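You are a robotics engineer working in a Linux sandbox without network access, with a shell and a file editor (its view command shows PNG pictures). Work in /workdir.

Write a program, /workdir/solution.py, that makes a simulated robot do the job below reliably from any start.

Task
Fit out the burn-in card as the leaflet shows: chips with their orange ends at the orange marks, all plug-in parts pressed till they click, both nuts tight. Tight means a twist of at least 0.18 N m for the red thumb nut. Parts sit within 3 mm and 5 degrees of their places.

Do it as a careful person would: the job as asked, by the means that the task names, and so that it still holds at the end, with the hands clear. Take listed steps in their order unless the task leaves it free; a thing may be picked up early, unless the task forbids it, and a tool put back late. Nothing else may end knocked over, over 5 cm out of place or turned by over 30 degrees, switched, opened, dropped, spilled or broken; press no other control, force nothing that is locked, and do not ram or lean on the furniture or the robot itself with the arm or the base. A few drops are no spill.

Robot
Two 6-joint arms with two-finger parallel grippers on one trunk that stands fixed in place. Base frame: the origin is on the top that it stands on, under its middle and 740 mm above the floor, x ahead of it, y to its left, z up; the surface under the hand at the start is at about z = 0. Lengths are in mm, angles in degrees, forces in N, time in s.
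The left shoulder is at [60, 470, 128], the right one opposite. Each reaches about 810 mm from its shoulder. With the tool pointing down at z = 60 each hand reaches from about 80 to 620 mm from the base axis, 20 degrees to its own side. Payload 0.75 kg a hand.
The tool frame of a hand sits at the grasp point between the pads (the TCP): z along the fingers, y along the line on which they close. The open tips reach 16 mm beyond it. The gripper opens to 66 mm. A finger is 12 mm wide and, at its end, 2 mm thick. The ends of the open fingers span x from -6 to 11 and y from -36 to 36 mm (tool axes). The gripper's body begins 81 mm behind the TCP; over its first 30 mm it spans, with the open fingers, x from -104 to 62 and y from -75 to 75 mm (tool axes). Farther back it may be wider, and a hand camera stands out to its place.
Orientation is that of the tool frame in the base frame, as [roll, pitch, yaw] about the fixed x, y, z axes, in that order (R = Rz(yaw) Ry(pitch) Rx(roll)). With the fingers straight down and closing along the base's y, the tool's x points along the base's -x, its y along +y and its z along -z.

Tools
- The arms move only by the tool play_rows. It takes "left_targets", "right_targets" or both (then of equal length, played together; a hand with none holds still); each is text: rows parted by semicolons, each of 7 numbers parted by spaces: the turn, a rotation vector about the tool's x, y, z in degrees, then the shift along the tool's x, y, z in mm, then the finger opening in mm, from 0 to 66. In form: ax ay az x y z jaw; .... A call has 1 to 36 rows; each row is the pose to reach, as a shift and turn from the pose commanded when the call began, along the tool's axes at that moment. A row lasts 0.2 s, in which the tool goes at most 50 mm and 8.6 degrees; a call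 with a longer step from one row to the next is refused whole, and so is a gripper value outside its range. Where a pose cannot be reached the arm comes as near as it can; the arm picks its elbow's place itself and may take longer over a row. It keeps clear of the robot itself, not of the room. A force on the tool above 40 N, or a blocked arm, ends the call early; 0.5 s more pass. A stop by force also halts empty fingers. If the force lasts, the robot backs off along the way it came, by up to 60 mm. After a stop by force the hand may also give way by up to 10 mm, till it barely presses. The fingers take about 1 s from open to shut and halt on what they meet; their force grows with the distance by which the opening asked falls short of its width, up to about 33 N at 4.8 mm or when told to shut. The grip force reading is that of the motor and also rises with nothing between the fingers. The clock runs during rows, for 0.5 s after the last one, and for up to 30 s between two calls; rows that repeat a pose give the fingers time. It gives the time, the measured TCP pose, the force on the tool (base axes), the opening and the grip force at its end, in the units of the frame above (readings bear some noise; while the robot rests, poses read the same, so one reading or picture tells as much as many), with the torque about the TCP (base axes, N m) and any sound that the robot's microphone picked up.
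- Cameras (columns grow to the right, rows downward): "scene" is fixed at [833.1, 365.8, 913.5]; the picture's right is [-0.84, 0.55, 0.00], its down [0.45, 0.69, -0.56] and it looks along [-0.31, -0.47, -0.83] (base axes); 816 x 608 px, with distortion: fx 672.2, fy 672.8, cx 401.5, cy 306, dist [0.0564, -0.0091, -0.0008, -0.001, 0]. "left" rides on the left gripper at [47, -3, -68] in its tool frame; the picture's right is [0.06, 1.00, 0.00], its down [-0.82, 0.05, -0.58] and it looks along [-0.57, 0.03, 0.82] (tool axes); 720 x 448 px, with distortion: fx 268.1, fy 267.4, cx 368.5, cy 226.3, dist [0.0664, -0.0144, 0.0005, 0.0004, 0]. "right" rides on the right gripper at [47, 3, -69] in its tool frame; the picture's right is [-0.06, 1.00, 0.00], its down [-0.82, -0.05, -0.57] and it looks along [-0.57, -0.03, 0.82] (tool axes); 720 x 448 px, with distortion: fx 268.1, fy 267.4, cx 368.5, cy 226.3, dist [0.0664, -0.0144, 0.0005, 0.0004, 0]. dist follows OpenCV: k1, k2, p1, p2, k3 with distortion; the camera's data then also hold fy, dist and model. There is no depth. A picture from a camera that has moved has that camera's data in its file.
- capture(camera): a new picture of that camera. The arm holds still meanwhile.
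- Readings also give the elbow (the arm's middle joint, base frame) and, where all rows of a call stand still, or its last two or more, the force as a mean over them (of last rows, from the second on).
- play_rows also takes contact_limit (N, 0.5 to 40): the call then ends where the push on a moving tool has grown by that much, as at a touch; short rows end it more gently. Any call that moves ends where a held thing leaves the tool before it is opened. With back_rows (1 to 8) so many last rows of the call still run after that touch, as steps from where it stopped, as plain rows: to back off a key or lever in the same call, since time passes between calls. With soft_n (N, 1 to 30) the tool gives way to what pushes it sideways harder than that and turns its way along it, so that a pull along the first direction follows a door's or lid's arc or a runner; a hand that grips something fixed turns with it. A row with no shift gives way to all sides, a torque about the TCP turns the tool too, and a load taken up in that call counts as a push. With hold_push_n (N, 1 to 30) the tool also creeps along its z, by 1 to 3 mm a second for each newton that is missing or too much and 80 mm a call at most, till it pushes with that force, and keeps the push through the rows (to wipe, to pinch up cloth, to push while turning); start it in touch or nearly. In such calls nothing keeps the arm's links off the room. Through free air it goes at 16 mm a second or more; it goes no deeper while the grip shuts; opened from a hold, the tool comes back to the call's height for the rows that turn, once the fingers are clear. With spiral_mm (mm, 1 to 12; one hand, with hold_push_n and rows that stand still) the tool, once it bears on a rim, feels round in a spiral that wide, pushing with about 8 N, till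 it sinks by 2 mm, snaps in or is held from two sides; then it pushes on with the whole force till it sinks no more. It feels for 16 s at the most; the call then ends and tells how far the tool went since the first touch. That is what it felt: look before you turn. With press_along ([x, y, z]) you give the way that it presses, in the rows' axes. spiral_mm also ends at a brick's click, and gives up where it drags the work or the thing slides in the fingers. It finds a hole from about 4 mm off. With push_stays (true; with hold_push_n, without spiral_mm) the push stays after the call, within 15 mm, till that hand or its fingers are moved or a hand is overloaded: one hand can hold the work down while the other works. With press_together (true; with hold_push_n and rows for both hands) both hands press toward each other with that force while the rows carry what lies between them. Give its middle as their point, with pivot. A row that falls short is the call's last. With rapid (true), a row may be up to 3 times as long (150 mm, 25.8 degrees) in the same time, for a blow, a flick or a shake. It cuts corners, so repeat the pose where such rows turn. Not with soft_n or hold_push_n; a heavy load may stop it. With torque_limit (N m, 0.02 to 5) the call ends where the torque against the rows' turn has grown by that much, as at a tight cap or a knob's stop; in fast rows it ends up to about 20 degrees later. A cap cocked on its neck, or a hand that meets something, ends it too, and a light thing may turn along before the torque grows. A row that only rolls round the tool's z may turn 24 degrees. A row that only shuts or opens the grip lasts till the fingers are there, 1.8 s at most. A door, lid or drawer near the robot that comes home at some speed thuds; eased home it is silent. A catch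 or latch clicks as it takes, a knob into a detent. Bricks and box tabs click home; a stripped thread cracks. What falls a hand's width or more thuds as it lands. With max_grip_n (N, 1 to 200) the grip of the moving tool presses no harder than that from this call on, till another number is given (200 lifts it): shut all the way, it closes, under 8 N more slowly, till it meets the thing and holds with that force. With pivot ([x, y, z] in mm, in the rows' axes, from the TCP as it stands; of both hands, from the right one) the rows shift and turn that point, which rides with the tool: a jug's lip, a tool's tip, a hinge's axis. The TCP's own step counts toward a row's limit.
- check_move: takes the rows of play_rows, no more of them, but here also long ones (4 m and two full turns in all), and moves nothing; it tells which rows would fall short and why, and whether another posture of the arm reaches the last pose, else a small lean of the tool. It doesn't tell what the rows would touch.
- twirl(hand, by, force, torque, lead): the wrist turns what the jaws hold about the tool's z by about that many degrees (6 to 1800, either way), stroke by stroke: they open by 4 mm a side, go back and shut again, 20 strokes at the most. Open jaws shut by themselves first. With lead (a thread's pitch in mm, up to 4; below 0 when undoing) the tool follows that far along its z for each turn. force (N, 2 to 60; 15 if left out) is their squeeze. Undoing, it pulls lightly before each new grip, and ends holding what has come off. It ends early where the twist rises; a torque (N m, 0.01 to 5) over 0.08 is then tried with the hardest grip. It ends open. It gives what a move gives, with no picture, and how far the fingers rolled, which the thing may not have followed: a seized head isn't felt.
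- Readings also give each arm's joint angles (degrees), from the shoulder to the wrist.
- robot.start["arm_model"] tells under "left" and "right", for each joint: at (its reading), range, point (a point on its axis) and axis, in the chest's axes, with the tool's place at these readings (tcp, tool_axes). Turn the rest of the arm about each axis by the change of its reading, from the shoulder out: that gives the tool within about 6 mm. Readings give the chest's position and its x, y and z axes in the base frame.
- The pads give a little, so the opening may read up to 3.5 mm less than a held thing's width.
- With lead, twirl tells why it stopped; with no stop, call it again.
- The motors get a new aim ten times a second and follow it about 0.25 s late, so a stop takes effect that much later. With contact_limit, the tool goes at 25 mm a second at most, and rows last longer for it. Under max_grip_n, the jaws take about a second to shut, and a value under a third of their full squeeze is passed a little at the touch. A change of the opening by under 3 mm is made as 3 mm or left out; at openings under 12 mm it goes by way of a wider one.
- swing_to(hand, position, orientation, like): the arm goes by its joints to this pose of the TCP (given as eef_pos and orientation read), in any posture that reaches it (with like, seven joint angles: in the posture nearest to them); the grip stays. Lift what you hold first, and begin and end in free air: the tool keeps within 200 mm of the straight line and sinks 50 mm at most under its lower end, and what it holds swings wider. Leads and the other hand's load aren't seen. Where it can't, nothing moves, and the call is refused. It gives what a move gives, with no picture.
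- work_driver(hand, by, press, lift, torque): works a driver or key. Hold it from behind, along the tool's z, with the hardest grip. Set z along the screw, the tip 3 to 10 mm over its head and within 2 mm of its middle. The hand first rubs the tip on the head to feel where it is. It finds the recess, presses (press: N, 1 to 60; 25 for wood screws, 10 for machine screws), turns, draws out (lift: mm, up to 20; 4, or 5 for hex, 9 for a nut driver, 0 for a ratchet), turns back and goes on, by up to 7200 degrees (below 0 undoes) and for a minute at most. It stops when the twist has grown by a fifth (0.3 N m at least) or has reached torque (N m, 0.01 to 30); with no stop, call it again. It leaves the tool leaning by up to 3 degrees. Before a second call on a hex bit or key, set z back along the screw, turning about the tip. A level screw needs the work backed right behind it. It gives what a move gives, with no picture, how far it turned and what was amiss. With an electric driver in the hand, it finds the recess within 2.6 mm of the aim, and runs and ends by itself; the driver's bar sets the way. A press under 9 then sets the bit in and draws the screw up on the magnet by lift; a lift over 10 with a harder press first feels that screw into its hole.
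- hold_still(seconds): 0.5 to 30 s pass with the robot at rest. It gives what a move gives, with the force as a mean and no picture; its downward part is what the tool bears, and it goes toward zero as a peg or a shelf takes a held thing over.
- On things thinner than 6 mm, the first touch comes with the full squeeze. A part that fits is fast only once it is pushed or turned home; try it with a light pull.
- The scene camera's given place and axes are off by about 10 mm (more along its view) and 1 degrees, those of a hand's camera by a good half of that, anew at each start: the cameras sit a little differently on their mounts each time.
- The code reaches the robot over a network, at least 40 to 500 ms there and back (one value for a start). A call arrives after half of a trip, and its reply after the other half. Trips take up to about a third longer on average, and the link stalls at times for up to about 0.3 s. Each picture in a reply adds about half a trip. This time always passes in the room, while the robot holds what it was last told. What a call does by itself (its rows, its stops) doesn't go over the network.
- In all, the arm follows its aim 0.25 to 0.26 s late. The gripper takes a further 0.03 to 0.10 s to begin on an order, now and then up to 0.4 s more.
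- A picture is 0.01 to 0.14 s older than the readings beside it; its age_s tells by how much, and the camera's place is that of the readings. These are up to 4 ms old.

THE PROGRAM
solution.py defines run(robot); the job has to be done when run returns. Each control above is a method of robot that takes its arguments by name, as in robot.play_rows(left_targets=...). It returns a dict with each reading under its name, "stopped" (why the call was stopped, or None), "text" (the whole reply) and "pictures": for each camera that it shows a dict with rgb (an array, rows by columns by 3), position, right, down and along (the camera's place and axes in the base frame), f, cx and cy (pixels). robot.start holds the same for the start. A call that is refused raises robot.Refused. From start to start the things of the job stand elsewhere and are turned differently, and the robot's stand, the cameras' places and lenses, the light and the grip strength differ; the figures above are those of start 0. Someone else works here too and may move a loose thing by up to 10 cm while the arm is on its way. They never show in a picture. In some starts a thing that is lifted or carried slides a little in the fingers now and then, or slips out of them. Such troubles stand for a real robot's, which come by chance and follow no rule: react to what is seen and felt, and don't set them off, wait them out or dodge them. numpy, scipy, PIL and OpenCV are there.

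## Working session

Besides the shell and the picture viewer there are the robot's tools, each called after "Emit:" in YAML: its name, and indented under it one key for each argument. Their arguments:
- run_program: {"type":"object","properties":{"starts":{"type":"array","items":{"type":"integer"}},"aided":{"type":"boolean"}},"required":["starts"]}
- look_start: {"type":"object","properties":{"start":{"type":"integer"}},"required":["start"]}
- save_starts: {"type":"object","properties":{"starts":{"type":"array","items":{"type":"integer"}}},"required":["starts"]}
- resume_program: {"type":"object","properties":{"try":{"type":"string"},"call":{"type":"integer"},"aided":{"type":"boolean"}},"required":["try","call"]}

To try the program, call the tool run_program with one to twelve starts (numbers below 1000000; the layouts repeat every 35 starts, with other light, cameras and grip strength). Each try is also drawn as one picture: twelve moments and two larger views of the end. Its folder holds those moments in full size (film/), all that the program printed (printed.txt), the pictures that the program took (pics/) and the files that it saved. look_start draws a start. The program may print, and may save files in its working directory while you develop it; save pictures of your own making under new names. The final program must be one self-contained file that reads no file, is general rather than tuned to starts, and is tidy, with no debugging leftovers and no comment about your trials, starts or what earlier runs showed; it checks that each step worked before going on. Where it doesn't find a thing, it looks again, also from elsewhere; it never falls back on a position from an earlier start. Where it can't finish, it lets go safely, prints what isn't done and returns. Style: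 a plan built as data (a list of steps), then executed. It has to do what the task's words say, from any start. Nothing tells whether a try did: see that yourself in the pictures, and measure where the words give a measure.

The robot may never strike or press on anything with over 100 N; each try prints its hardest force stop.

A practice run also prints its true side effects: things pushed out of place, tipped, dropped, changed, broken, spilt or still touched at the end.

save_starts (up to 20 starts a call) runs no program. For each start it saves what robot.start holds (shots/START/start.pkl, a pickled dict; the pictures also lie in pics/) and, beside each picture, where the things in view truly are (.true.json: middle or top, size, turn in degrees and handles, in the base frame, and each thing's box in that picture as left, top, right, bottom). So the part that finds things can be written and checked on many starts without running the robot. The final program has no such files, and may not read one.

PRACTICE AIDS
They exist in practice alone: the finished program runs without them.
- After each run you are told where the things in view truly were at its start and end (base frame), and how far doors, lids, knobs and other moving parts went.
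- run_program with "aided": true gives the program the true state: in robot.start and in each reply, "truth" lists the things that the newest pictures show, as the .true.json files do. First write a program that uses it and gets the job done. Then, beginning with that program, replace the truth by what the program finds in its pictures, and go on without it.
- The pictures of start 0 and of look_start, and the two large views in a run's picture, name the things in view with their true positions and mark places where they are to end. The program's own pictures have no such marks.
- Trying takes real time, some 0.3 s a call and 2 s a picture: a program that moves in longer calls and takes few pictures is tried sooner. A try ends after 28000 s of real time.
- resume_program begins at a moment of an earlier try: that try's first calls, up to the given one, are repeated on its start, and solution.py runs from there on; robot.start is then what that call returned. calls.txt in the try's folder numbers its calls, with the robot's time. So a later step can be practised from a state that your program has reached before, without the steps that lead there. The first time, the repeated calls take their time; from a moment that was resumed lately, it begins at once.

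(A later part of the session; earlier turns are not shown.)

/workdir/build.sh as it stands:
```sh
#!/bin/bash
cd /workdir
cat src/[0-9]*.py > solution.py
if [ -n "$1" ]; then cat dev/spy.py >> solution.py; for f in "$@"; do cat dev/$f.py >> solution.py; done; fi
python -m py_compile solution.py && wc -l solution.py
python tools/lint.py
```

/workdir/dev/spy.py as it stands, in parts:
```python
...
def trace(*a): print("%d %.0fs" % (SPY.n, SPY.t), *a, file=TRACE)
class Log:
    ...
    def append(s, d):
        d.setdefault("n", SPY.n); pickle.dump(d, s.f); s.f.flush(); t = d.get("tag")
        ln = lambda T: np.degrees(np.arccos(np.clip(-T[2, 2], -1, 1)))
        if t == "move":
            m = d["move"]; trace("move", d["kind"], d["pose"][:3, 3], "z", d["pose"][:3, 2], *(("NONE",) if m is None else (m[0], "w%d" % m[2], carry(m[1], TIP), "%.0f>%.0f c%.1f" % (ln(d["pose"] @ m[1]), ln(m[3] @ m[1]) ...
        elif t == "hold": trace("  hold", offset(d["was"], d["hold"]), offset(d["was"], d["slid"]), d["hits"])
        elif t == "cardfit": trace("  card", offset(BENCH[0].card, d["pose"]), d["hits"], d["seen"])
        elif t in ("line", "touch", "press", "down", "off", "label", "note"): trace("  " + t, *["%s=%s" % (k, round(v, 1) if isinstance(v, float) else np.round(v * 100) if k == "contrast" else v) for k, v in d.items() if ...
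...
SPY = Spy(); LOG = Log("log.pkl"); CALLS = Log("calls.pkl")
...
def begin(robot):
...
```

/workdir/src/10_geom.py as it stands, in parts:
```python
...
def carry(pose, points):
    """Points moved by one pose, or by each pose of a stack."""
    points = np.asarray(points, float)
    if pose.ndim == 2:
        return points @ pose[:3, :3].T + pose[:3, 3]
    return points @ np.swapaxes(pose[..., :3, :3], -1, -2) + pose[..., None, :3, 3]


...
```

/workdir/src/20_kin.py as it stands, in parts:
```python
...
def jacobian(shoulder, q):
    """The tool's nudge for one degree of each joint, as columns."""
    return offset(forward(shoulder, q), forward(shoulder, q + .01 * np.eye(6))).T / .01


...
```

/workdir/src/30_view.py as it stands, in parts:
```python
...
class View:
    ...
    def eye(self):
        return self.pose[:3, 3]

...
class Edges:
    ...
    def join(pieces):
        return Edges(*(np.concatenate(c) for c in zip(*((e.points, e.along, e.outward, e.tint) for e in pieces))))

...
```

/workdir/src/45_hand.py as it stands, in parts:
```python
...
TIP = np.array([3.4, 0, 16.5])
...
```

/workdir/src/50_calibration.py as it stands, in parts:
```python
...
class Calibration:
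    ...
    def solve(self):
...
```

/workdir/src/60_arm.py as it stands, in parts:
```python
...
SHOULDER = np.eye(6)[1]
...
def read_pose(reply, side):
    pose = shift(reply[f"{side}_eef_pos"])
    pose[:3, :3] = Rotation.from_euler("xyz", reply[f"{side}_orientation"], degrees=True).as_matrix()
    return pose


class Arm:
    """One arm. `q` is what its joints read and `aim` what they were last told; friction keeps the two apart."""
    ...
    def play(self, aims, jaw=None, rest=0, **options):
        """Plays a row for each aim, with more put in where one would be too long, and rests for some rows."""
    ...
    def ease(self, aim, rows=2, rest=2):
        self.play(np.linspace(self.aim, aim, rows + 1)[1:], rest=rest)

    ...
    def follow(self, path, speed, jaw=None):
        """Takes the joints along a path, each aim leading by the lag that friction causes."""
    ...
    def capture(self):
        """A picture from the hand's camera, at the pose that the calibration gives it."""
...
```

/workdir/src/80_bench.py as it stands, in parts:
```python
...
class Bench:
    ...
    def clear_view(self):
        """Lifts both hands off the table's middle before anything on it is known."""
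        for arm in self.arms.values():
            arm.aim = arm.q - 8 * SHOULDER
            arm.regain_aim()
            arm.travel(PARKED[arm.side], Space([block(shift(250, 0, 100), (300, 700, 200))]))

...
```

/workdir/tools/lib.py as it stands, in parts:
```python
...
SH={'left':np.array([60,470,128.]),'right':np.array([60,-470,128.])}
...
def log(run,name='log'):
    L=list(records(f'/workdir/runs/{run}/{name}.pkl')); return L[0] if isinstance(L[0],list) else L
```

Emit:
run_program:
  starts: [0,1,2,6]
  aided: true

```text
start 0: the program ran to its end; ended at 3081 s after 1670 calls; force stops 3, the hardest at 40 N; side effects: none; picture: runs/013_start0/film.png
truly, at the start (base frame, mm): burn-in card middle [475.0, -170.0, 46.0], turned 90.0 degrees; heat sink middle [517.0, -514.0, 22.0], turned -102.0 degrees; heat sink middle [612.0, -567.0, 22.0], turned -171.0 degrees; heat sink middle [643.0, -434.0, 25.0], turned 76.0 degrees; heat sink middle [496.0, -366.0, 22.0], turned -97.0 degrees; clamp bar middle [380.0, 140.0, 21.0], turned 90.0 degrees; chip carrier middle [430.0, -514.0, 16.0], turned 126.0 degrees; chip carrier middle [608.0, -504.0, 16.0], turned 175.0 degrees; chip carrier middle [558.0, -456.0, 16.0], turned -65.0 degrees; chip carrier middle [590.0, -375.0, 16.0], turned -26.0 degrees; yellow load module middle [410.0, -445.0, 22.0], turned 90.0 degrees; red load module middle [376.0, -506.0, 17.0], turned -20.0 degrees; white load module middle [288.0, -483.0, 9.0], turned -158.0 degrees; blue load module middle [290.0, -403.0, 9.0], turned 105.0 degrees; orange fuse holder middle [451.0, 219.0, 15.0], turned 166.0 degrees; orange fuse holder middle [435.0, 119.0, 15.0], turned -63.0 degrees
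truly, at the end (base frame, mm): burn-in card middle [471.0, -171.0, 46.0], turned 91.0 degrees; heat sink middle [415.0, -147.0, 48.0], turned -89.0 degrees; heat sink middle [414.0, -97.0, 48.0], turned -89.0 degrees; heat sink middle [416.0, -198.0, 48.0], turned -89.0 degrees; heat sink middle [417.0, -247.0, 48.0], turned -89.0 degrees; clamp bar middle [416.0, -172.0, 67.0], turned 91.0 degrees; chip carrier middle [416.0, -147.0, 32.0], turned 91.0 degrees; chip carrier middle [415.0, -97.0, 32.0], turned 91.0 degrees; yellow load module middle [481.0, -246.0, 39.0], turned 90.0 degrees; red load module middle [480.0, -196.0, 39.0], turned 90.0 degrees; white load module middle [479.0, -146.0, 39.0], turned 92.0 degrees; blue load module middle [478.0, -96.0, 39.0], turned -88.0 degrees; orange fuse holder middle [536.0, -228.0, 38.0], turned 91.0 degrees; orange fuse holder middle [537.0, -270.0, 38.0], turned -89.0 degrees; black shorting plug middle [621.0, 158.0, 15.0], turned 148.0 degrees; black shorting plug middle [616.0, 212.0, 15.0], turned 142.0 degrees
597  studs the clamp bar does not sit right
604  studs a part is not where it was
616  studs the clamp bar is not to be found
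626  studs the clamp bar is not to be found
729 1 down row 1 steps farther than a row can; nothing moved
760 1 down row 1 steps farther than a row can; nothing moved
789 1 down row 1 steps farther than a row can; nothing moved
816 1 down row 1 steps farther than a row can; nothing moved
882 2 down row 1 steps farther than a row can; nothing moved
911 2 down row 1 steps farther than a row can; nothing moved
944 2 down row 1 steps farther than a row can; nothing moved
971 2 down row 1 steps farther than a row can; nothing moved
1315 R4 the blue load module does not click into R4
1385 R4 the blue load module does not click into R4
1587 K1 a part is not where it was
1605 K1 a part is not where it was
1631 K1 the fingers met something beside the relay
1669 K1 the fingers met something beside the relay
FAILED ['the studs', 'run the nut at S1 down', 'run the nut at S2 down', 'K1'] calls 1670 sim 3080 real 3397 cpu 111

start 1: the program ran to its end; ended at 2643 s after 1683 calls; force stops 2, the hardest at 40 N; side effects: w burn load white is still touched; picture: runs/013_start1/film.png
truly, at the start (base frame, mm): burn-in card middle [475.0, -70.0, 46.0], turned 90.0 degrees; heat sink middle [488.0, -526.0, 21.0], turned 174.0 degrees; heat sink middle [424.0, -296.0, 22.0], turned 71.0 degrees; heat sink middle [544.0, -377.0, 22.0], turned -146.0 degrees; heat sink middle [495.0, -276.0, 22.0], turned 90.0 degrees; clamp bar middle [408.0, 256.0, 21.0], turned 87.0 degrees; chip carrier middle [580.0, -471.0, 16.0], turned 90.0 degrees; chip carrier middle [476.0, -404.0, 16.0], turned -117.0 degrees; chip carrier middle [619.0, -351.0, 16.0], turned -133.0 degrees; chip carrier middle [561.0, -294.0, 16.0], turned 174.0 degrees; yellow load module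 middle [413.0, -398.0, 17.0], turned 141.0 degrees; red load module middle [410.0, -465.0, 22.0], turned 90.0 degrees; white load module middle [256.0, -403.0, 9.0], turned 0.0 degrees; blue load module middle [369.0, -391.0, 17.0], turned -28.0 degrees; orange fuse holder middle [631.0, 239.0, 15.0], turned 63.0 degrees; orange fuse holder middle [461.0, 268.0, 15.0], turned -75.0 degrees
truly, at the end (base frame, mm): burn-in card middle [455.0, -84.0, 46.0], turned 86.0 degrees; heat sink middle [406.0, -5.0, 48.0], turned 86.0 degrees; heat sink middle [398.0, -105.0, 48.0], turned -94.0 degrees; heat sink middle [402.0, -55.0, 48.0], turned -94.0 degrees; heat sink middle [395.0, -154.0, 48.0], turned 86.0 degrees; clamp bar middle [401.0, -80.0, 67.0], turned -94.0 degrees; yellow load module middle [457.0, -159.0, 39.0], turned 86.0 degrees; red load module middle [323.0, -190.0, 14.0], turned 90.0 degrees; white load module middle [295.0, 575.0, 280.0], turned -156.0 degrees; blue load module middle [369.0, -391.0, 17.0], turned -29.0 degrees; orange fuse holder middle [631.0, 239.0, 15.0], turned 63.0 degrees; orange fuse holder middle [461.0, 268.0, 15.0], turned -75.0 degrees; black shorting plug middle [573.0, 271.0, 15.0], turned 130.0 degrees; black shorting plug middle [587.0, 360.0, 15.0], turned 171.0 degrees; grey relay middle [557.0, 195.0, 19.0], turned 22.0 degrees; red thumb nut middle [391.0, -197.0, 83.0], turned -147.0 degrees
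171 U3 the fingers met something beside the chip
727 1 down row 1 steps farther than a row can; nothing moved
749 1 down row 1 steps farther than a row can; nothing moved
771 1 down row 1 steps farther than a row can; nothing moved
793 1 down row 1 steps farther than a row can; nothing moved
865 2 down row 1 steps farther than a row can; nothing moved
891 2 down row 1 steps farther than a row can; nothing moved
909 2 down row 1 steps farther than a row can; nothing moved
930 2 down row 1 steps farther than a row can; nothing moved
1188 R2 the red load module does not click into R2
1260 R2 the red load module does not click into R2
1318 R2 the red load module does not click into R2
1391 R2 the red load module does not click into R2
1620 R3 the white load module does not click into R3
1648 R3 the left arm cannot reach that far
1664 R3 a part is not where it was
1682 R3 the left arm cannot reach that far
FAILED ['run the nut at S1 down', 'run the nut at S2 down', 'R2', 'R3'] calls 1683 sim 2643 real 3198 cpu 82

start 2: the program ran to its end; ended at 4839 s after 2861 calls; force stops 4, the hardest at 40 N; side effects: w burn relay is still touched; picture: runs/013_start2/film.png
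truly, at the start (base frame, mm): burn-in card middle [425.0, -20.0, 46.0], turned 90.0 degrees; heat sink middle [417.0, -408.0, 22.0], turned 138.0 degrees; heat sink middle [459.0, -307.0, 22.0], turned -130.0 degrees; heat sink middle [609.0, -253.0, 21.0], turned -85.0 degrees; heat sink middle [445.0, -226.0, 22.0], turned 90.0 degrees; clamp bar middle [334.0, 317.0, 21.0], turned 87.0 degrees; chip carrier middle [530.0, -421.0, 16.0], turned 90.0 degrees; chip carrier middle [530.0, -357.0, 16.0], turned 90.0 degrees; chip carrier middle [530.0, -293.0, 16.0], turned 90.0 degrees; chip carrier middle [372.0, -235.0, 16.0], turned -53.0 degrees; yellow load module middle [257.0, -407.0, 9.0], turned -129.0 degrees; red load module middle [227.0, -242.0, 9.0], turned -4.0 degrees; white load module middle [199.0, -317.0, 9.0], turned -69.0 degrees; blue load module middle [340.0, -388.0, 17.0], turned -69.0 degrees; orange fuse holder middle [546.0, 189.0, 15.0], turned 41.0 degrees; orange fuse holder middle [572.0, 273.0, 15.0], turned 5.0 degrees
truly, at the end (base frame, mm): burn-in card middle [398.0, -6.0, 46.0], turned 101.0 degrees; heat sink middle [339.0, 7.0, 48.0], turned 101.0 degrees; heat sink middle [349.0, -41.0, 48.0], turned -79.0 degrees; heat sink middle [569.0, -203.0, 28.0], turned -90.0 degrees; heat sink middle [359.0, -91.0, 48.0], turned 102.0 degrees; clamp bar middle [345.0, -17.0, 67.0], turned -79.0 degrees; chip carrier middle [329.0, 56.0, 32.0], turned 101.0 degrees; yellow load module middle [421.0, -78.0, 39.0], turned 101.0 degrees; red load module middle [411.0, -29.0, 39.0], turned -79.0 degrees; white load module middle [401.0, 20.0, 39.0], turned -78.0 degrees; blue load module middle [391.0, 69.0, 39.0], turned -78.0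 degrees; orange fuse holder middle [481.0, -92.0, 38.0], turned 101.0 degrees; orange fuse holder middle [472.0, -51.0, 38.0], turned -79.0 degrees; black shorting plug middle [579.0, 358.0, 15.0], turned 85.0 degrees; black shorting plug middle [576.0, 414.0, 15.0], turned -157.0 degrees; grey relay middle [442.0, 99.0, 46.0], turned 102.0 degrees
383  of U3 the right arm was stopped: stopped in row 13 (right hand): the held th
470  of U4 no hand can get at the heat sink
503  of U4 no hand can get at the heat sink
541  of U4 no hand can get at the heat sink
568  of U4 no hand can get at the heat sink
825  studs the clamp bar does not go down at the studs
909 S1 a part is not where it was
965 S1 the thumb nut does not line up with its place
1042 1 down the fingers met something beside the nut
1060 1 down row 1 steps farther than a row can; nothing moved
1080 1 down row 1 steps farther than a row can; nothing moved
1101 1 down row 1 steps farther than a row can; nothing moved
1160 2 down row 1 steps farther than a row can; nothing moved
1178 2 down row 1 steps farther than a row can; nothing moved
1195 2 down row 1 steps farther than a row can; nothing moved
1206 2 down the fingers met something beside the nut
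1400 R2 the red load module does not click into R2
1736 R3 the white load module does not click into R3
1846 R4 the fingers met something beside the blue load module
2139 K1 a part is not where it was
2396 K1 the relay does not click into K1
2611 K1 the left arm was stopped: stopped in row 4 (left hand): the force on t
2860 K1 the relay does not click into K1
on.py", line 818, in play
    raise Mishap(f"the {self.side} arm was stopped: {self.stopped}")
<run_path>.Mishap: the left arm was stopped: stopped in row 3 (left hand): the force on the tool passed its limit at 40 N (the readings are from after the stop); the commanded pose is now the measured one

FAILED ['the top of U4', 'run the nut at S1 down', 'run the nut at S2 down', 'K1'] calls 2861 sim 4838 real 6307 cpu 169

start 6: the program ran to its end; ended at 2993 s after 1768 calls; force stops 0; side effects: none; picture: runs/013_start6/film.png
truly, at the start (base frame, mm): burn-in card middle [475.0, -120.0, 46.0], turned 90.0 degrees; heat sink middle [522.0, -551.0, 25.0], turned 21.0 degrees; heat sink middle [504.0, -390.0, 22.0], turned 52.0 degrees; heat sink middle [657.0, -370.0, 21.0], turned 91.0 degrees; heat sink middle [495.0, -326.0, 22.0], turned 90.0 degrees; clamp bar middle [392.0, 212.0, 21.0], turned 89.0 degrees; chip carrier middle [594.0, -464.0, 16.0], turned -37.0 degrees; chip carrier middle [498.0, -453.0, 16.0], turned 46.0 degrees; chip carrier middle [628.0, -529.0, 17.0], turned 19.0 degrees; chip carrier middle [576.0, -356.0, 16.0], turned 26.0 degrees; yellow load module middle [379.0, -402.0, 17.0], turned 61.0 degrees; red load module middle [405.0, -482.0, 17.0], turned 118.0 degrees; white load module middle [396.0, -354.0, 17.0], turned 43.0 degrees; blue load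 module middle [247.0, -392.0, 9.0], turned -7.0 degrees; orange fuse holder middle [552.0, 308.0, 15.0], turned 154.0 degrees; orange fuse holder middle [574.0, 126.0, 15.0], turned -111.0 degrees
truly, at the end (base frame, mm): burn-in card middle [474.0, -120.0, 46.0], turned 90.0 degrees; heat sink middle [419.0, -45.0, 48.0], turned 90.0 degrees; heat sink middle [419.0, -145.0, 48.0], turned 90.0 degrees; heat sink middle [418.0, -96.0, 48.0], turned 90.0 degrees; heat sink middle [420.0, -195.0, 48.0], turned 90.0 degrees; clamp bar middle [332.0, 150.0, 5.0], turned -85.0 degrees; yellow load module middle [482.0, -195.0, 39.0], turned 89.0 degrees; red load module middle [482.0, -146.0, 40.0], turned -90.0 degrees; white load module middle [481.0, -98.0, 43.0], turned -90.0 degrees; blue load module middle [247.0, -392.0, 9.0], turned -7.0 degrees; orange fuse holder middle [552.0, 308.0, 15.0], turned 154.0 degrees; orange fuse holder middle [574.0, 126.0, 15.0], turned -111.0 degrees; black shorting plug middle [640.0, 271.0, 15.0], turned -86.0 degrees; black shorting plug middle [616.0, 333.0, 15.0], turned 178.0 degrees; grey relay middle [518.0, 152.0, 19.0], turned -63.0 degrees; red thumb nut middle [419.0, -238.0, 84.0], turned 134.0 degrees
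78 U1 the fingers met something beside the chip
153 U3 the fingers met something beside the chip
344  of U3 the right arm was stopped: stopped in row 6 (right hand): the held thi
744  studs the clamp bar does not go down at the studs
774  studs the left arm was stopped: stopped in row 6 (left hand): the held thing
784  studs the clamp bar is not where it was
1047  studs the clamp bar does not line up with its place
1093 S1 the fingers met something beside the thumb nut
solution.py:2090: RuntimeWarning: invalid value encountered in arccos
  LOG.append(dict(tag="note", what="stance", side=arm.side, q=q, lean=np.degrees(np.arccos(-tool[2, 2]))))
1151 1 down row 1 steps farther than a row can; nothing moved
1172 1 down row 1 steps farther than a row can; nothing moved
1182 1 down the fingers met something beside the nut
1200 1 down row 1 steps farther than a row can; nothing moved
1268 2 down row 1 steps farther than a row can; nothing moved
1289 2 down row 1 steps farther than a row can; nothing moved
1304 2 down the fingers met something beside the nut
1329 2 down row 1 steps farther than a row can; nothing moved
1734 R3 the white load module does not click into R3
1748 R3 the fingers met something beside the white load module
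1753 R3 a part is not where it was
1767 R3 a part is not where it was
FAILED ['the studs', 'run the nut at S1 down', 'run the nut at S2 down', 'R3'] calls 1768 sim 2992 real 3500 cpu 75
```

```bash
cd /workdir && grep -v "  card\|  hold" runs/013_start0/trace.txt | cut -c1-170 | head -75
```

```text
0 0s == find the card
5 9s == calibrate left arm
24 50s == calibrate right arm
44 100s == find the parts
61 134s == chip at U1
64 155s move chip [ 581.6 -370.3   14.3] z [-0. -0.  1.] right w34 [0. 0. 2.] 0>0 c0.7 final
77 178s   note what=pick error=[ 0.   0.1 -0.1 -0.  -0.5 -0. ] depth=6.6
92 202s   line hop=(0, 0) error=[ 0.2  1.   3.1 -0.   0.1  0.1]
93 204s   touch below=0.9 error=[-0.1  0.8 -0.9 -0.2  0.5  0.1]
95 206s   touch below=3.5 corner=3.2 error=[-0.2 -0.1 -3.5 -0.1  0.4 -0.1] clicked=False
96 208s TEXT play_rows ['heard: snap']
96 208s   press force=14 strayed=[ 0.3  0.7 -0.4] read=[ 8.4  3.2 23. ] clicked=True
96 208s   note what=pressed left=1.3 clicked=True
97 210s TEXT play_rows ['heard: pop']
98 211s TEXT play_rows ['heard: snap']
99 213s == chip at U2
103 219s move chip [ 547.4 -451.4   14.3] z [-0.  0.  1.] right w34 [0. 0. 2.] 0>0 c0.7 final
113 238s   note what=pick error=[ 2.6  1.   1.3  0.3 -1.2 -0.3] depth=6.7
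130 267s   line hop=(0, 0) error=[ 0.2  0.5  1.6 -0.3  0.   0.2]
131 269s   touch below=2.3 error=[-0.4  0.4 -2.3 -0.5  0.4  0.2]
132 270s TEXT play_rows ['heard: snap']
133 270s   touch below=4.6 corner=4.0 error=[ 0.1 -0.1 -4.6 -0.3  0.3  0.2] clicked=True
133 270s   note what=pressed left=1.0 clicked=True
136 276s == chip at U3
138 279s move chip [ 419.7 -507.7   14.3] z [-0. -0.  1.] right w25 [0. 0. 2.] 0>0 c0.7 final
148 297s   note what=pick error=[-0.   0.   1.3 -0.  -0.5 -0. ] depth=6.6
161 317s   line hop=(0, 0) error=[ 0.4  0.7  2.8 -0.1  0.1 -0. ]
162 319s   touch below=1.2 error=[-0.2 -0.4 -1.2 -0.7  0.3  0. ]
164 321s   touch below=3.0 corner=2.8 error=[ 0.  -0.4 -3.  -0.8  0.2  0.1] clicked=False
165 323s   press force=14 strayed=[-0.1 -0.1 -0.1] read=[ 4.9  2.7 20.7] clicked=False
166 325s   press force=18 strayed=[-0.  -0.1 -0.2] read=[ 6.3  5.  26.2] clicked=False
167 326s TEXT play_rows ['heard: snap']
167 326s   press force=21 strayed=[-0.  -0.2 -1.3] read=[ 5.6  5.3 27.7] clicked=True
167 326s   note what=pressed left=1.1 clicked=True
170 332s == chip at U4
172 335s move chip [ 597.8 -498.5   14.3] z [-0. -0.  1.] right w34 [0. 0. 2.] 0>0 c0.7 final
178 346s   note what=pick error=[ 0.   0.  -2.2 -0.2 -0.3  0.2] depth=6.7
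195 374s   line hop=(0, 0) error=[ 0.5  0.7  2.5  0.1 -0.1  0.1]
196 375s   touch below=2.7 error=[-0.4 -0.7 -2.7 -0.5  0.4 -0. ]
198 377s   touch below=3.4 corner=3.2 error=[-0.3  0.1 -3.4 -0.5  0.3  0.2] clicked=False
199 380s   press force=14 strayed=[-0.1 -0.3  0.1] read=[ 6.2  6.  24. ] clicked=False
200 381s TEXT play_rows ['heard: snap']
200 381s   press force=18 strayed=[-0.1 -0.4 -0.6] read=[ 1.2  0.2 26.8] clicked=True
200 381s   note what=pressed left=1.2 clicked=True
203 386s == heat sink at the top of U1
205 389s   label kind=heat sink sharpness=[1.9 0. ] contrast=[19.  0.]
205 389s move heat sink [ 487.7 -361.4   22.2] z [0. 0. 1.] right w44 [-0.  0.  0.] 0>0 c0.1 final
217 414s   note what=pick error=[ 0.8  0.5  2.1  0.1 -1.   0.2] depth=14.3
243 453s   line hop=(0, 0) error=[ 0.1  0.4  2.8 -0.   0.4 -0. ]
245 457s   touch below=3.2 error=[-0.7 -0.1 -3.2 -0.4  1.  -0.1]
246 457s   touch below=3.6 corner=3.1 error=[-0.7 -0.6 -3.6 -0.4  0.9 -0.1] clicked=False
247 459s   note what=laid left=0.1 error=[-0.6  0.  -0.6 -0.6  1.4  0. ]
251 464s   off error=[-0.7 -0.1 -0.8 -0.6 -0.   0.1]
251 464s == heat sink at the top of U2
253 467s   label kind=heat sink sharpness=[1.8 0. ] contrast=[20.  0.]
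253 467s move heat sink [ 634.  -430.5   22.2] z [0. 0. 1.] right w44 [0. 3. 2.] 15>15 c0.2 final
260 483s   note what=pick error=[-2.7  0.4 -4.6 -0.2  0.6  0.2] depth=13.5
269 500s   line hop=(0, 0) error=[ 0.2  0.5  1.7 -0.4 -0.5  0.1]
270 502s   touch below=2.8 error=[-0.8 -0.6 -2.8 -1.1 -0.1  0.2]
271 502s   touch below=3.1 corner=2.7 error=[-0.9 -1.  -3.1 -1.  -0.2  0.1] clicked=False
272 504s   note what=laid left=2.5 error=[-0.6 -0.2  2.  -1.3 -0.2  0.1]
276 510s   off error=[-0.6 -0.2  0.1  0.5 -0.1 -0.2]
276 510s == heat sink at the top of U3
278 513s   label kind=heat sink sharpness=[1.8 0. ] contrast=[22.  0.]
278 513s move heat sink [ 505.8 -509.7   22.2] z [0. 0. 1.] right w44 [-0.  0.  0.] 0>0 c0.1 final
294 540s   note what=pick error=[ 0.9 -0.3 -2.  -0.3 -0.6  0.5] depth=14.3
312 568s   line hop=(0, 0) error=[ 0.9  0.7  3.5 -0.2 -0.3 -0. ]
314 572s   touch below=5.1 error=[-0.8  0.2 -5.1 -0.9  0.5  0.2]
315 572s   touch below=5.1 corner=4.8 error=[-0.7 -0.2 -5.1 -0.8  0.4  0. ] clicked=False
316 574s   note what=laid left=0.4 error=[-0.6  0.4 -0.  -1.3  0.2  0.2]
320 579s   off error=[-0.6 -0.2 -0.6  0.1 -0.  -0. ]
320 579s == heat sink at the top of U4
322 583s   label kind=heat sink sharpness=[1.8 0. ] contrast=[20.  0.]
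322 583s move heat sink [ 600.7 -563.6   22.2] z [-0.  0.  1.] right w44 [-0.  0.  0.] 0>0 c0.1 final
335 605s   note what=pick error=[ 1.1 -0.3 -0.9 -0.6 -0.7 -0.2] depth=14.3
```

```bash
cd /workdir/tools && cat > cl.py <<'EOF'
from lib import *
# cl.py RUN a b
prev=None
for d in log(sys.argv[1],'calls'):
    if int(sys.argv[2])<=d['n']<=int(sys.argv[3]):
        A=d['aims']; f=lambda v:' '.join('%6.2f'%x if abs(x)>.005 else '     .' for x in v)
        da=A[-1]-prev['aims'][-1] if prev is not None and prev['side']==d['side'] else A[-1]*np.nan
        print(d['n'],'%-14s'%d['extra'].split('<')[1][:14],len(A),'da',f(da),'|dq',f(d['q']-d['q0']),'|lag',f(A[-1]-d['q']),'| tip',np.round(carry(d['tool'],TIP),1))
    prev=d
EOF
python cl.py 013_start0 254 260; python cl.py 013_start0 207 243
```

```text
254 travel         22 da -14.28  15.91 -32.36  37.70  28.82 136.64 |dq -14.00  16.17 -32.54  37.35  28.54 136.79 |lag  -0.17  -0.62  -0.51   0.03  -0.11   0.24 | tip [ 636.2 -428.7   68.6]
256 approach       3 da   0.56  -3.49   7.17  -0.18  -6.81  -2.05 |dq   0.27  -1.97   6.93  -0.22  -6.82  -1.80 |lag   0.13  -2.37   0.13  -0.03  -0.22  -0.25 | tip [ 638.5 -427.3   52.1]
257 step           3 da      .   2.57      .      .      .      . |dq   0.06   0.71   0.19  -0.05  -0.10  -0.08 |lag   0.07  -0.51  -0.06   0.02  -0.12  -0.17 | tip [ 637.1 -426.8   43.7]
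258 step           3 da      .   0.58      .      .      .      . |dq   0.01   0.01   0.80   0.04  -0.68  -0.11 |lag   0.06   0.05  -0.86  -0.02   0.56  -0.07 | tip [ 636.3 -426.7   39.4]
259 step           3 da      .   0.16      .      .      .      . |dq  -0.02   1.13  -1.04  -0.02   1.09   0.05 |lag   0.08  -0.92   0.18   0.01  -0.53  -0.11 | tip [ 634.7 -426.7   33.3]
260 step           3 da      .   1.11      .      .      .      . |dq   0.05   0.83   0.61  -0.09  -0.37  -0.03 |lag   0.04  -0.64  -0.43   0.10  -0.16  -0.09 | tip [ 632.  -426.5   21.5]
208 approach       3 da   0.54  -1.66   4.96  -0.22  -7.92   0.34 |dq   0.28  -0.22   4.20  -0.28  -7.73   0.32 |lag   0.12  -1.73  -0.03   0.05  -0.09  -0.08 | tip [ 492.5 -359.7   45.9]
209 step           2 da      .   2.22      .      .      .      . |dq   0.02   0.76   0.40  -0.01  -0.30   0.10 |lag   0.10  -0.27  -0.43   0.06   0.22  -0.18 | tip [ 490.2 -360.1   38. ]
210 step           2 da      .  -2.06      .      .      .      . |dq   0.01  -0.61  -0.11   0.07   0.26  -0.11 |lag   0.09  -1.72  -0.32  -0.01  -0.05  -0.07 | tip [ 490.7 -359.7   43.3]
211 step           2 da      .   1.76      .      .      .      . |dq   0.02   0.36   0.15      .  -0.19   0.01 |lag   0.07  -0.33  -0.47  -0.01   0.14  -0.08 | tip [ 489.9 -359.7   39.7]
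212 step           3 da      .   0.71      .      .      .      . |dq   0.01   0.54  -0.01   0.01   0.10      . |lag   0.06  -0.16  -0.46  -0.03   0.04  -0.08 | tip [ 488.7 -359.8   35.5]
213 step           3 da      .   0.71      .      .      .      . |dq  -0.03   0.74  -0.04   0.01  -0.06  -0.04 |lag   0.08  -0.19  -0.42  -0.04   0.10  -0.04 | tip [ 488.  -360.2   30. ]
214 step           2 da      .      .      .      .  -0.65      . |dq   0.01   0.12   0.09  -0.04  -0.61   0.03 |lag   0.07  -0.31  -0.51      .   0.07  -0.06 | tip [ 489.5 -359.8   28.7]
215 step           2 da      .      .      .      .   0.62      . |dq  -0.02   0.03  -0.04   0.04   0.73  -0.05 |lag   0.09  -0.34  -0.47  -0.05  -0.05  -0.02 | tip [ 487.  -360.5   28.6]
216 step           2 da      .      .      .      .  -0.53      . |dq   0.04   0.02      .  -0.04  -0.43   0.05 |lag   0.06  -0.35  -0.48  -0.01  -0.14  -0.07 | tip [ 488.6 -360.    28.5]
217 step           3 da      .   0.91      .      .      .      . |dq   0.02   0.60   0.01  -0.06  -0.17   0.05 |lag   0.04  -0.05  -0.49   0.05   0.03  -0.12 | tip [ 488.  -360.1   23.7]
218 pick           1 da      .      .      .      .      .      . |dq  -0.01   0.08  -0.03   0.04   0.04   0.07 |lag   0.05  -0.13  -0.46   0.02  -0.01  -0.19 | tip [ 487.9 -360.1   23.2]
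219 glide          5 da  -0.43  -4.26  -4.70   0.23   7.93  -0.15 |dq  -0.06  -2.86  -3.87   0.09   7.32  -0.15 |lag  -0.32  -1.53  -1.29   0.16   0.60  -0.19 | tip [ 487.5 -360.4   63.9]
220 travel         6 da  18.94  -3.51   6.11   0.21  -0.02  11.25 |dq  18.48  -4.63   4.66   0.28   0.75  10.88 |lag   0.15  -0.41   0.16   0.09  -0.18   0.18 | tip [ 412.  -238.7   76.4]
222 approach       2 da   0.19  -1.51   2.53  -0.64  -4.52   0.19 |dq   0.28   0.04   2.11  -0.56  -3.85   0.45 |lag   0.13  -1.86   0.38  -0.04  -0.64  -0.02 | tip [ 414.  -237.7   65.6]
223 step           3 da      .   2.40      .      .      .      . |dq   0.05   0.60   0.93  -0.06  -1.03   0.17 |lag   0.08  -0.06  -0.55   0.02   0.39  -0.18 | tip [ 411.9 -238.8   56.8]
224 step           2 da      .  -2.37      .      .      .      . |dq   0.01  -0.72   0.02   0.02   0.34   0.01 |lag   0.07  -1.71  -0.57      .   0.05  -0.19 | tip [ 411.4 -238.9   62. ]
225 step           2 da      .   1.98      .      .      .      . |dq   0.10   0.39   0.06  -0.07  -0.17   0.13 |lag  -0.04  -0.13  -0.63   0.08   0.22  -0.32 | tip [ 410.9 -238.6   58.8]
227 approach       2 da  -0.34  -2.16  -1.15   0.06   0.31   0.02 |dq   0.02  -0.72  -0.63   0.01   0.28  -0.04 |lag  -0.34  -1.53  -1.25   0.13   0.39  -0.19 | tip [ 414.1 -236.9   67.1]
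228 step           3 da      .   2.41      .      .      .      . |dq   0.03   1.17  -0.35   0.08   0.28   0.29 |lag  -0.38  -0.29  -0.90   0.05   0.11  -0.47 | tip [ 413.5 -236.7   60.1]
229 step           2 da      .   0.24      .      .      .      . |dq   0.03   0.11  -0.01  -0.03   0.04   0.04 |lag  -0.40  -0.16  -0.89   0.08   0.07  -0.51 | tip [ 413.2 -236.7   59.3]
230 step           2 da      .   0.11      .      .      .      . |dq  -0.13   0.05  -0.08   0.03  -0.10  -0.04 |lag  -0.28  -0.10  -0.80   0.05   0.18  -0.48 | tip [ 414.3 -237.    59.3]
231 step           2 da      .   0.11      .      .      .      . |dq  -0.10   0.35  -0.11   0.15   0.37  -0.26 |lag  -0.17  -0.34  -0.69  -0.09  -0.20  -0.22 | tip [ 413.5 -237.8   57.2]
232 step           2 da      .  -1.79      .      .      .      . |dq      .  -0.42  -0.12  -0.11   0.14  -0.06 |lag  -0.17  -1.72  -0.57   0.02  -0.34  -0.16 | tip [ 414.3 -237.8   60.9]
233 step           2 da      .   1.73      .      .      .      . |dq   0.02   0.15   0.04  -0.08  -0.48  -0.05 |lag  -0.19  -0.14  -0.61   0.10   0.15  -0.11 | tip [ 415.6 -237.2   59.6]
235 step           2 da      .   0.06      .      .      .      . |dq   0.06   0.39  -0.07   0.11   0.29  -0.16 |lag  -0.18  -0.42  -0.68  -0.08   0.07   0.08 | tip [ 414.3 -237.3   56.7]
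236 step           2 da      .  -1.91      .      .      .      . |dq  -0.03  -0.55  -0.17  -0.07   0.39   0.01 |lag  -0.15  -1.78  -0.51  -0.01  -0.32   0.07 | tip [ 414.7 -237.6   61.6]
237 step           2 da      .   1.66      .      .      .      . |dq   0.01   0.07  -0.06  -0.01  -0.23   0.01 |lag  -0.16  -0.18  -0.45      .  -0.09   0.06 | tip [ 415.7 -237.    61.4]
238 step           2 da      .   0.23      .      .      .      . |dq  -0.01   0.45   0.07   0.07  -0.19   0.06 |lag  -0.16  -0.41  -0.52  -0.07   0.11      . | tip [ 415.4 -236.9   57.7]
239 step           2 da      .      .      .   0.26   0.82      . |dq      .   0.07  -0.07   0.06   0.88  -0.03 |lag  -0.15  -0.48  -0.44   0.13   0.04   0.02 | tip [ 412.8 -238.3   57.5]
240 step           2 da      .      .      .      .  -0.58      . |dq  -0.02  -0.03   0.01   0.11  -0.39  -0.06 |lag  -0.14  -0.45  -0.45   0.02  -0.15   0.08 | tip [ 413.9 -237.3   57.7]
241 step           2 da      .      .      .      .   0.53      . |dq  -0.02   0.03  -0.05   0.08   0.32  -0.05 |lag  -0.12  -0.48  -0.41  -0.06   0.06   0.14 | tip [ 413.  -237.8   57.7]
242 step           2 da      .      .      .  -0.08      .      . |dq      .   0.01   0.01      .  -0.02      . |lag  -0.12  -0.49  -0.42  -0.14   0.08   0.14 | tip [ 413.  -237.8   57.6]
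243 step           2 da      .      .      .  -0.05      .      . |dq   0.04   0.03  -0.05  -0.08   0.07   0.07 |lag  -0.15  -0.52  -0.37  -0.10   0.01   0.07 | tip [ 413.  -237.8   57.6]
```

```bash
cd /workdir && ls runs/013_start0 | head -20; sed -n 256,262p runs/013_start0/calls.txt | cut -c1-420; cd tools; python - <<'EOF'
from lib import *
for d in log('013_start0','calls'):
    if 254<=d['n']<=261: print(d['n'],d['q'],d['force'])
EOF
```

```text
calls.pkl
calls.txt
film
film.png
log.pkl
pics
printed.txt
solution.py
states.pkl
trace.txt
256 475.4 s play_rows
257 477.2 s play_rows
258 479.0 s play_rows
259 480.8 s play_rows
260 482.6 s play_rows
261 484.3 s play_rows
262 486.3 s play_rows
254 [ -2.27  51.14  37.83  15.31  87.96 100.04] [-24.1   1.2  -3.2]
256 [-2.   49.39 44.36 15.19 81.27 98.47] [27.5 -1.1  0.6]
257 [-1.94 50.1  44.55 15.14 81.17 98.4 ] [-6.5  0.   2.6]
258 [-1.93 50.11 45.35 15.18 80.48 98.29] [ 4.4 -0.9  4.4]
259 [-1.96 51.25 44.31 15.15 81.57 98.34] [-12.2   0.8  -0.8]
260 [-1.91 52.08 44.92 15.06 81.2  98.31] [-18.3   0.2  -2. ]
261 [-1.89 52.07 44.98 15.02 80.88 98.33] [ 9.1 -0.4  4.6]
```

```bash
cd /workdir/tools; python - <<'EOF'
from lib import *
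for d in log('013_start0','calls'):
    if 254<=d['n']<=261 or 227<=d['n']<=238:
        q=d['q']; J=jacobian(SH[d['side']],q).copy(); J[:3]*=180/np.pi/1000
        tau=Arm.STIFFNESS*np.radians(d['aims'][-1]-q)
        F=np.linalg.solve(J.T,-tau)
        print(d['n'],d['aims'][-1]-q,'pred',F[:3].round(1),'read',d['force'],'diff',(d['force']-F[:3]).round(1))
EOF
ls ../runs/013_start0/pics | head -5; cat ../runs/013_start0/pics/$(ls ../runs/013_start0/pics | grep json | head -1) | head -c 600
```

```text
227 [-0.34 -1.53 -1.25  0.13  0.39 -0.19] pred [ -1.9  -0.4 -18. ] read [-1.1  0.2 -6.7] diff [ 0.8  0.6 11.3]
228 [-0.38 -0.29 -0.9   0.05  0.11 -0.47] pred [-11.2  -6.1  -7.7] read [-10.   -6.4  -1.8] diff [ 1.2 -0.3  5.9]
229 [-0.4  -0.16 -0.89  0.08  0.07 -0.51] pred [-12.5  -6.8  -6.7] read [-5.6 -3.9  0.7] diff [6.9 2.9 7.4]
230 [-0.28 -0.1  -0.8   0.05  0.18 -0.48] pred [-11.9  -6.7  -6.1] read [-3.7 -2.   1.4] diff [8.2 4.7 7.5]
231 [-0.17 -0.34 -0.69 -0.09 -0.2  -0.22] pred [-6.9 -3.9 -6.1] read [-6.  -4.2  0.9] diff [ 0.9 -0.3  7. ]
232 [-0.17 -1.72 -0.57  0.02 -0.34 -0.16] pred [ 11.4   7.7 -13.3] read [ 4.8  3.4 -5.3] diff [-6.6 -4.3  8. ]
233 [-0.19 -0.14 -0.61  0.1   0.15 -0.11] pred [-8.3 -4.8 -5. ] read [-1.4 -1.2  2.3] diff [6.9 3.6 7.3]
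235 [-0.18 -0.42 -0.68 -0.08  0.07  0.08] pred [-6.  -3.4 -7. ] read [-9.3 -5.5 -1.8] diff [-3.3 -2.1  5.2]
236 [-0.15 -1.78 -0.51 -0.01 -0.32  0.07] pred [ 13.2   8.6 -13.3] read [ 1.5  1.3 -7.4] diff [-11.7  -7.3   5.9]
237 [-0.16 -0.18 -0.45 -0.   -0.09  0.06] pred [-5.  -2.8 -3.8] read [-2.  -0.8  2.4] diff [3.  2.  6.2]
238 [-0.16 -0.41 -0.52 -0.07  0.11 -0.  ] pred [-3.6 -1.9 -5.9] read [-6.8 -3.4 -0.5] diff [-3.2 -1.5  5.4]
254 [-0.17 -0.62 -0.51  0.03 -0.11  0.24] pred [-6.5  0.4 -6.6] read [-24.1   1.2  -3.2] diff [-17.6   0.8   3.4]
256 [ 0.13 -2.37  0.13 -0.03 -0.22 -0.25] pred [72.  -2.7 -2.5] read [27.5 -1.1  0.6] diff [-44.5   1.6   3.1]
257 [ 0.07 -0.51 -0.06  0.02 -0.12 -0.17] pred [11.9 -0.5 -1.5] read [-6.5  0.   2.6] diff [-18.4   0.5   4.1]
258 [ 0.06  0.05 -0.86 -0.02  0.56 -0.07] pred [-40.7   1.5  -8.7] read [ 4.4 -0.9  4.4] diff [45.1 -2.4 13.1]
259 [ 0.08 -0.92  0.18  0.01 -0.53 -0.11] pred [35.1 -1.4  0.1] read [-12.2   0.8  -0.8] diff [-47.3   2.2  -0.9]
260 [ 0.04 -0.64 -0.43  0.1  -0.16 -0.09] pred [-1.1 -0.  -5.2] read [-18.3   0.2  -2. ] diff [-17.2   0.2   3.2]
261 [ 0.02 -0.63 -0.48  0.14  0.17 -0.11] pred [-4.9  0.2 -6.2] read [ 9.1 -0.4  4.6] diff [14.  -0.6 10.8]
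000_left.json
000_left.png
000_right.json
000_right.png
000_scene.json
{"position": [241.1, 0.6, 285.1], "right": [-0.0521, 0.9985, 0.0173], "down": [0.8214, 0.0331, 0.5693], "along": [0.5678, 0.0438, -0.822], "f": 268.1, "cx": 368.5, "cy": 226.3, "fy": 267.4, "dist": [0.0664, -0.0144, 0.0005, 0.0004, 0], "model": "radial", "age_s": 0.021}
```

```bash
cd /workdir && cat > dev/e3.py <<'EOF'
RAW = Log("raw.pkl")
_read = Arm.read
def spy_read(self, reply):
    _read(self, reply)
    RAW.append(dict(side=self.side, coarse=np.delete(reply[f"{self.side}_joint angles"], 2) * self.signs, pose=read_pose(reply, self.side), q=self.q.copy(), force=self.force, torque=reply[f"{self.side}_wrist_torque"], elbow=reply[f"{self.side}_elbow"], t=reply["time"]))
Arm.read = spy_read
def run(robot):
    bench = begin(robot); bench.clear_view(); arm = bench.arms["right"]
    for q in ([-5, 20, 60, 5, 90, 30.], [-2, 38, 42, 15, 82, 98.]):
        arm.follow(np.linspace(arm.q, q, 5), 30.)
        for k in range(4): arm.play([arm.aim], rest=1)
        arm.play([arm.aim + 1. * SHOULDER], rest=2)
        for d in [.15] * 8 + [.5] * 6 + [0] * 2 + [-2.5, 2.] + [.3] * 3: arm.ease(arm.aim + d * SHOULDER, 3)
        for d in [.6, .15, .15, .15, -.6, -.15, -.15]: arm.ease(arm.aim + d * np.eye(6)[4], 2)
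        for d in [.8, .2, .2, .2, -1.2, -.2, -.2]: arm.ease(arm.aim + d * np.eye(6)[2], 2)
        v = arm.capture(); trace(v.q)
    print("done", SPY.n)
EOF
./build.sh e3
```

```text
2338 solution.py
undefined {} attrs {'ravel': 664}
unused []
```

Emit:
run_program:
  starts: [0]
  aided: true

```text
start 0: the program ran to its end; ended at 148 s after 88 calls; force stops 0; side effects: none; picture: runs/014_start0/film.png
truly, at the start (base frame, mm): burn-in card middle [475.0, -170.0, 46.0], turned 90.0 degrees; heat sink middle [517.0, -514.0, 22.0], turned -102.0 degrees; heat sink middle [612.0, -567.0, 22.0], turned -171.0 degrees; heat sink middle [643.0, -434.0, 25.0], turned 76.0 degrees; heat sink middle [496.0, -366.0, 22.0], turned -97.0 degrees; clamp bar middle [380.0, 140.0, 21.0], turned 90.0 degrees; chip carrier middle [430.0, -514.0, 16.0], turned 126.0 degrees; chip carrier middle [608.0, -504.0, 16.0], turned 175.0 degrees; chip carrier middle [558.0, -456.0, 16.0], turned -65.0 degrees; chip carrier middle [590.0, -375.0, 16.0], turned -26.0 degrees; yellow load module middle [410.0, -445.0, 22.0], turned 90.0 degrees; red load module middle [376.0, -506.0, 17.0], turned -20.0 degrees; white load module middle [288.0, -483.0, 9.0], turned -158.0 degrees; blue load module middle [290.0, -403.0, 9.0], turned 105.0 degrees; orange fuse holder middle [451.0, 219.0, 15.0], turned 166.0 degrees; orange fuse holder middle [435.0, 119.0, 15.0], turned -63.0 degrees
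truly, at the end (base frame, mm): burn-in card middle [475.0, -170.0, 46.0], turned 90.0 degrees; heat sink middle [517.0, -514.0, 22.0], turned -102.0 degrees; heat sink middle [612.0, -567.0, 22.0], turned -171.0 degrees; heat sink middle [643.0, -434.0, 25.0], turned 76.0 degrees; heat sink middle [496.0, -366.0, 22.0], turned -97.0 degrees; clamp bar middle [380.0, 140.0, 21.0], turned 90.0 degrees; chip carrier middle [430.0, -514.0, 16.0], turned 126.0 degrees; chip carrier middle [608.0, -504.0, 16.0], turned 175.0 degrees; chip carrier middle [558.0, -456.0, 16.0], turned -65.0 degrees; chip carrier middle [590.0, -375.0, 16.0], turned -26.0 degrees; yellow load module middle [410.0, -445.0, 22.0], turned 90.0 degrees; red load module middle [376.0, -506.0, 17.0], turned -20.0 degrees; white load module middle [288.0, -483.0, 9.0], turned -158.0 degrees; blue load module middle [290.0, -403.0, 9.0], turned 105.0 degrees; orange fuse holder middle [451.0, 219.0, 15.0], turned 166.0 degrees; orange fuse holder middle [435.0, 119.0, 15.0], turned -63.0 degrees
done 88
```

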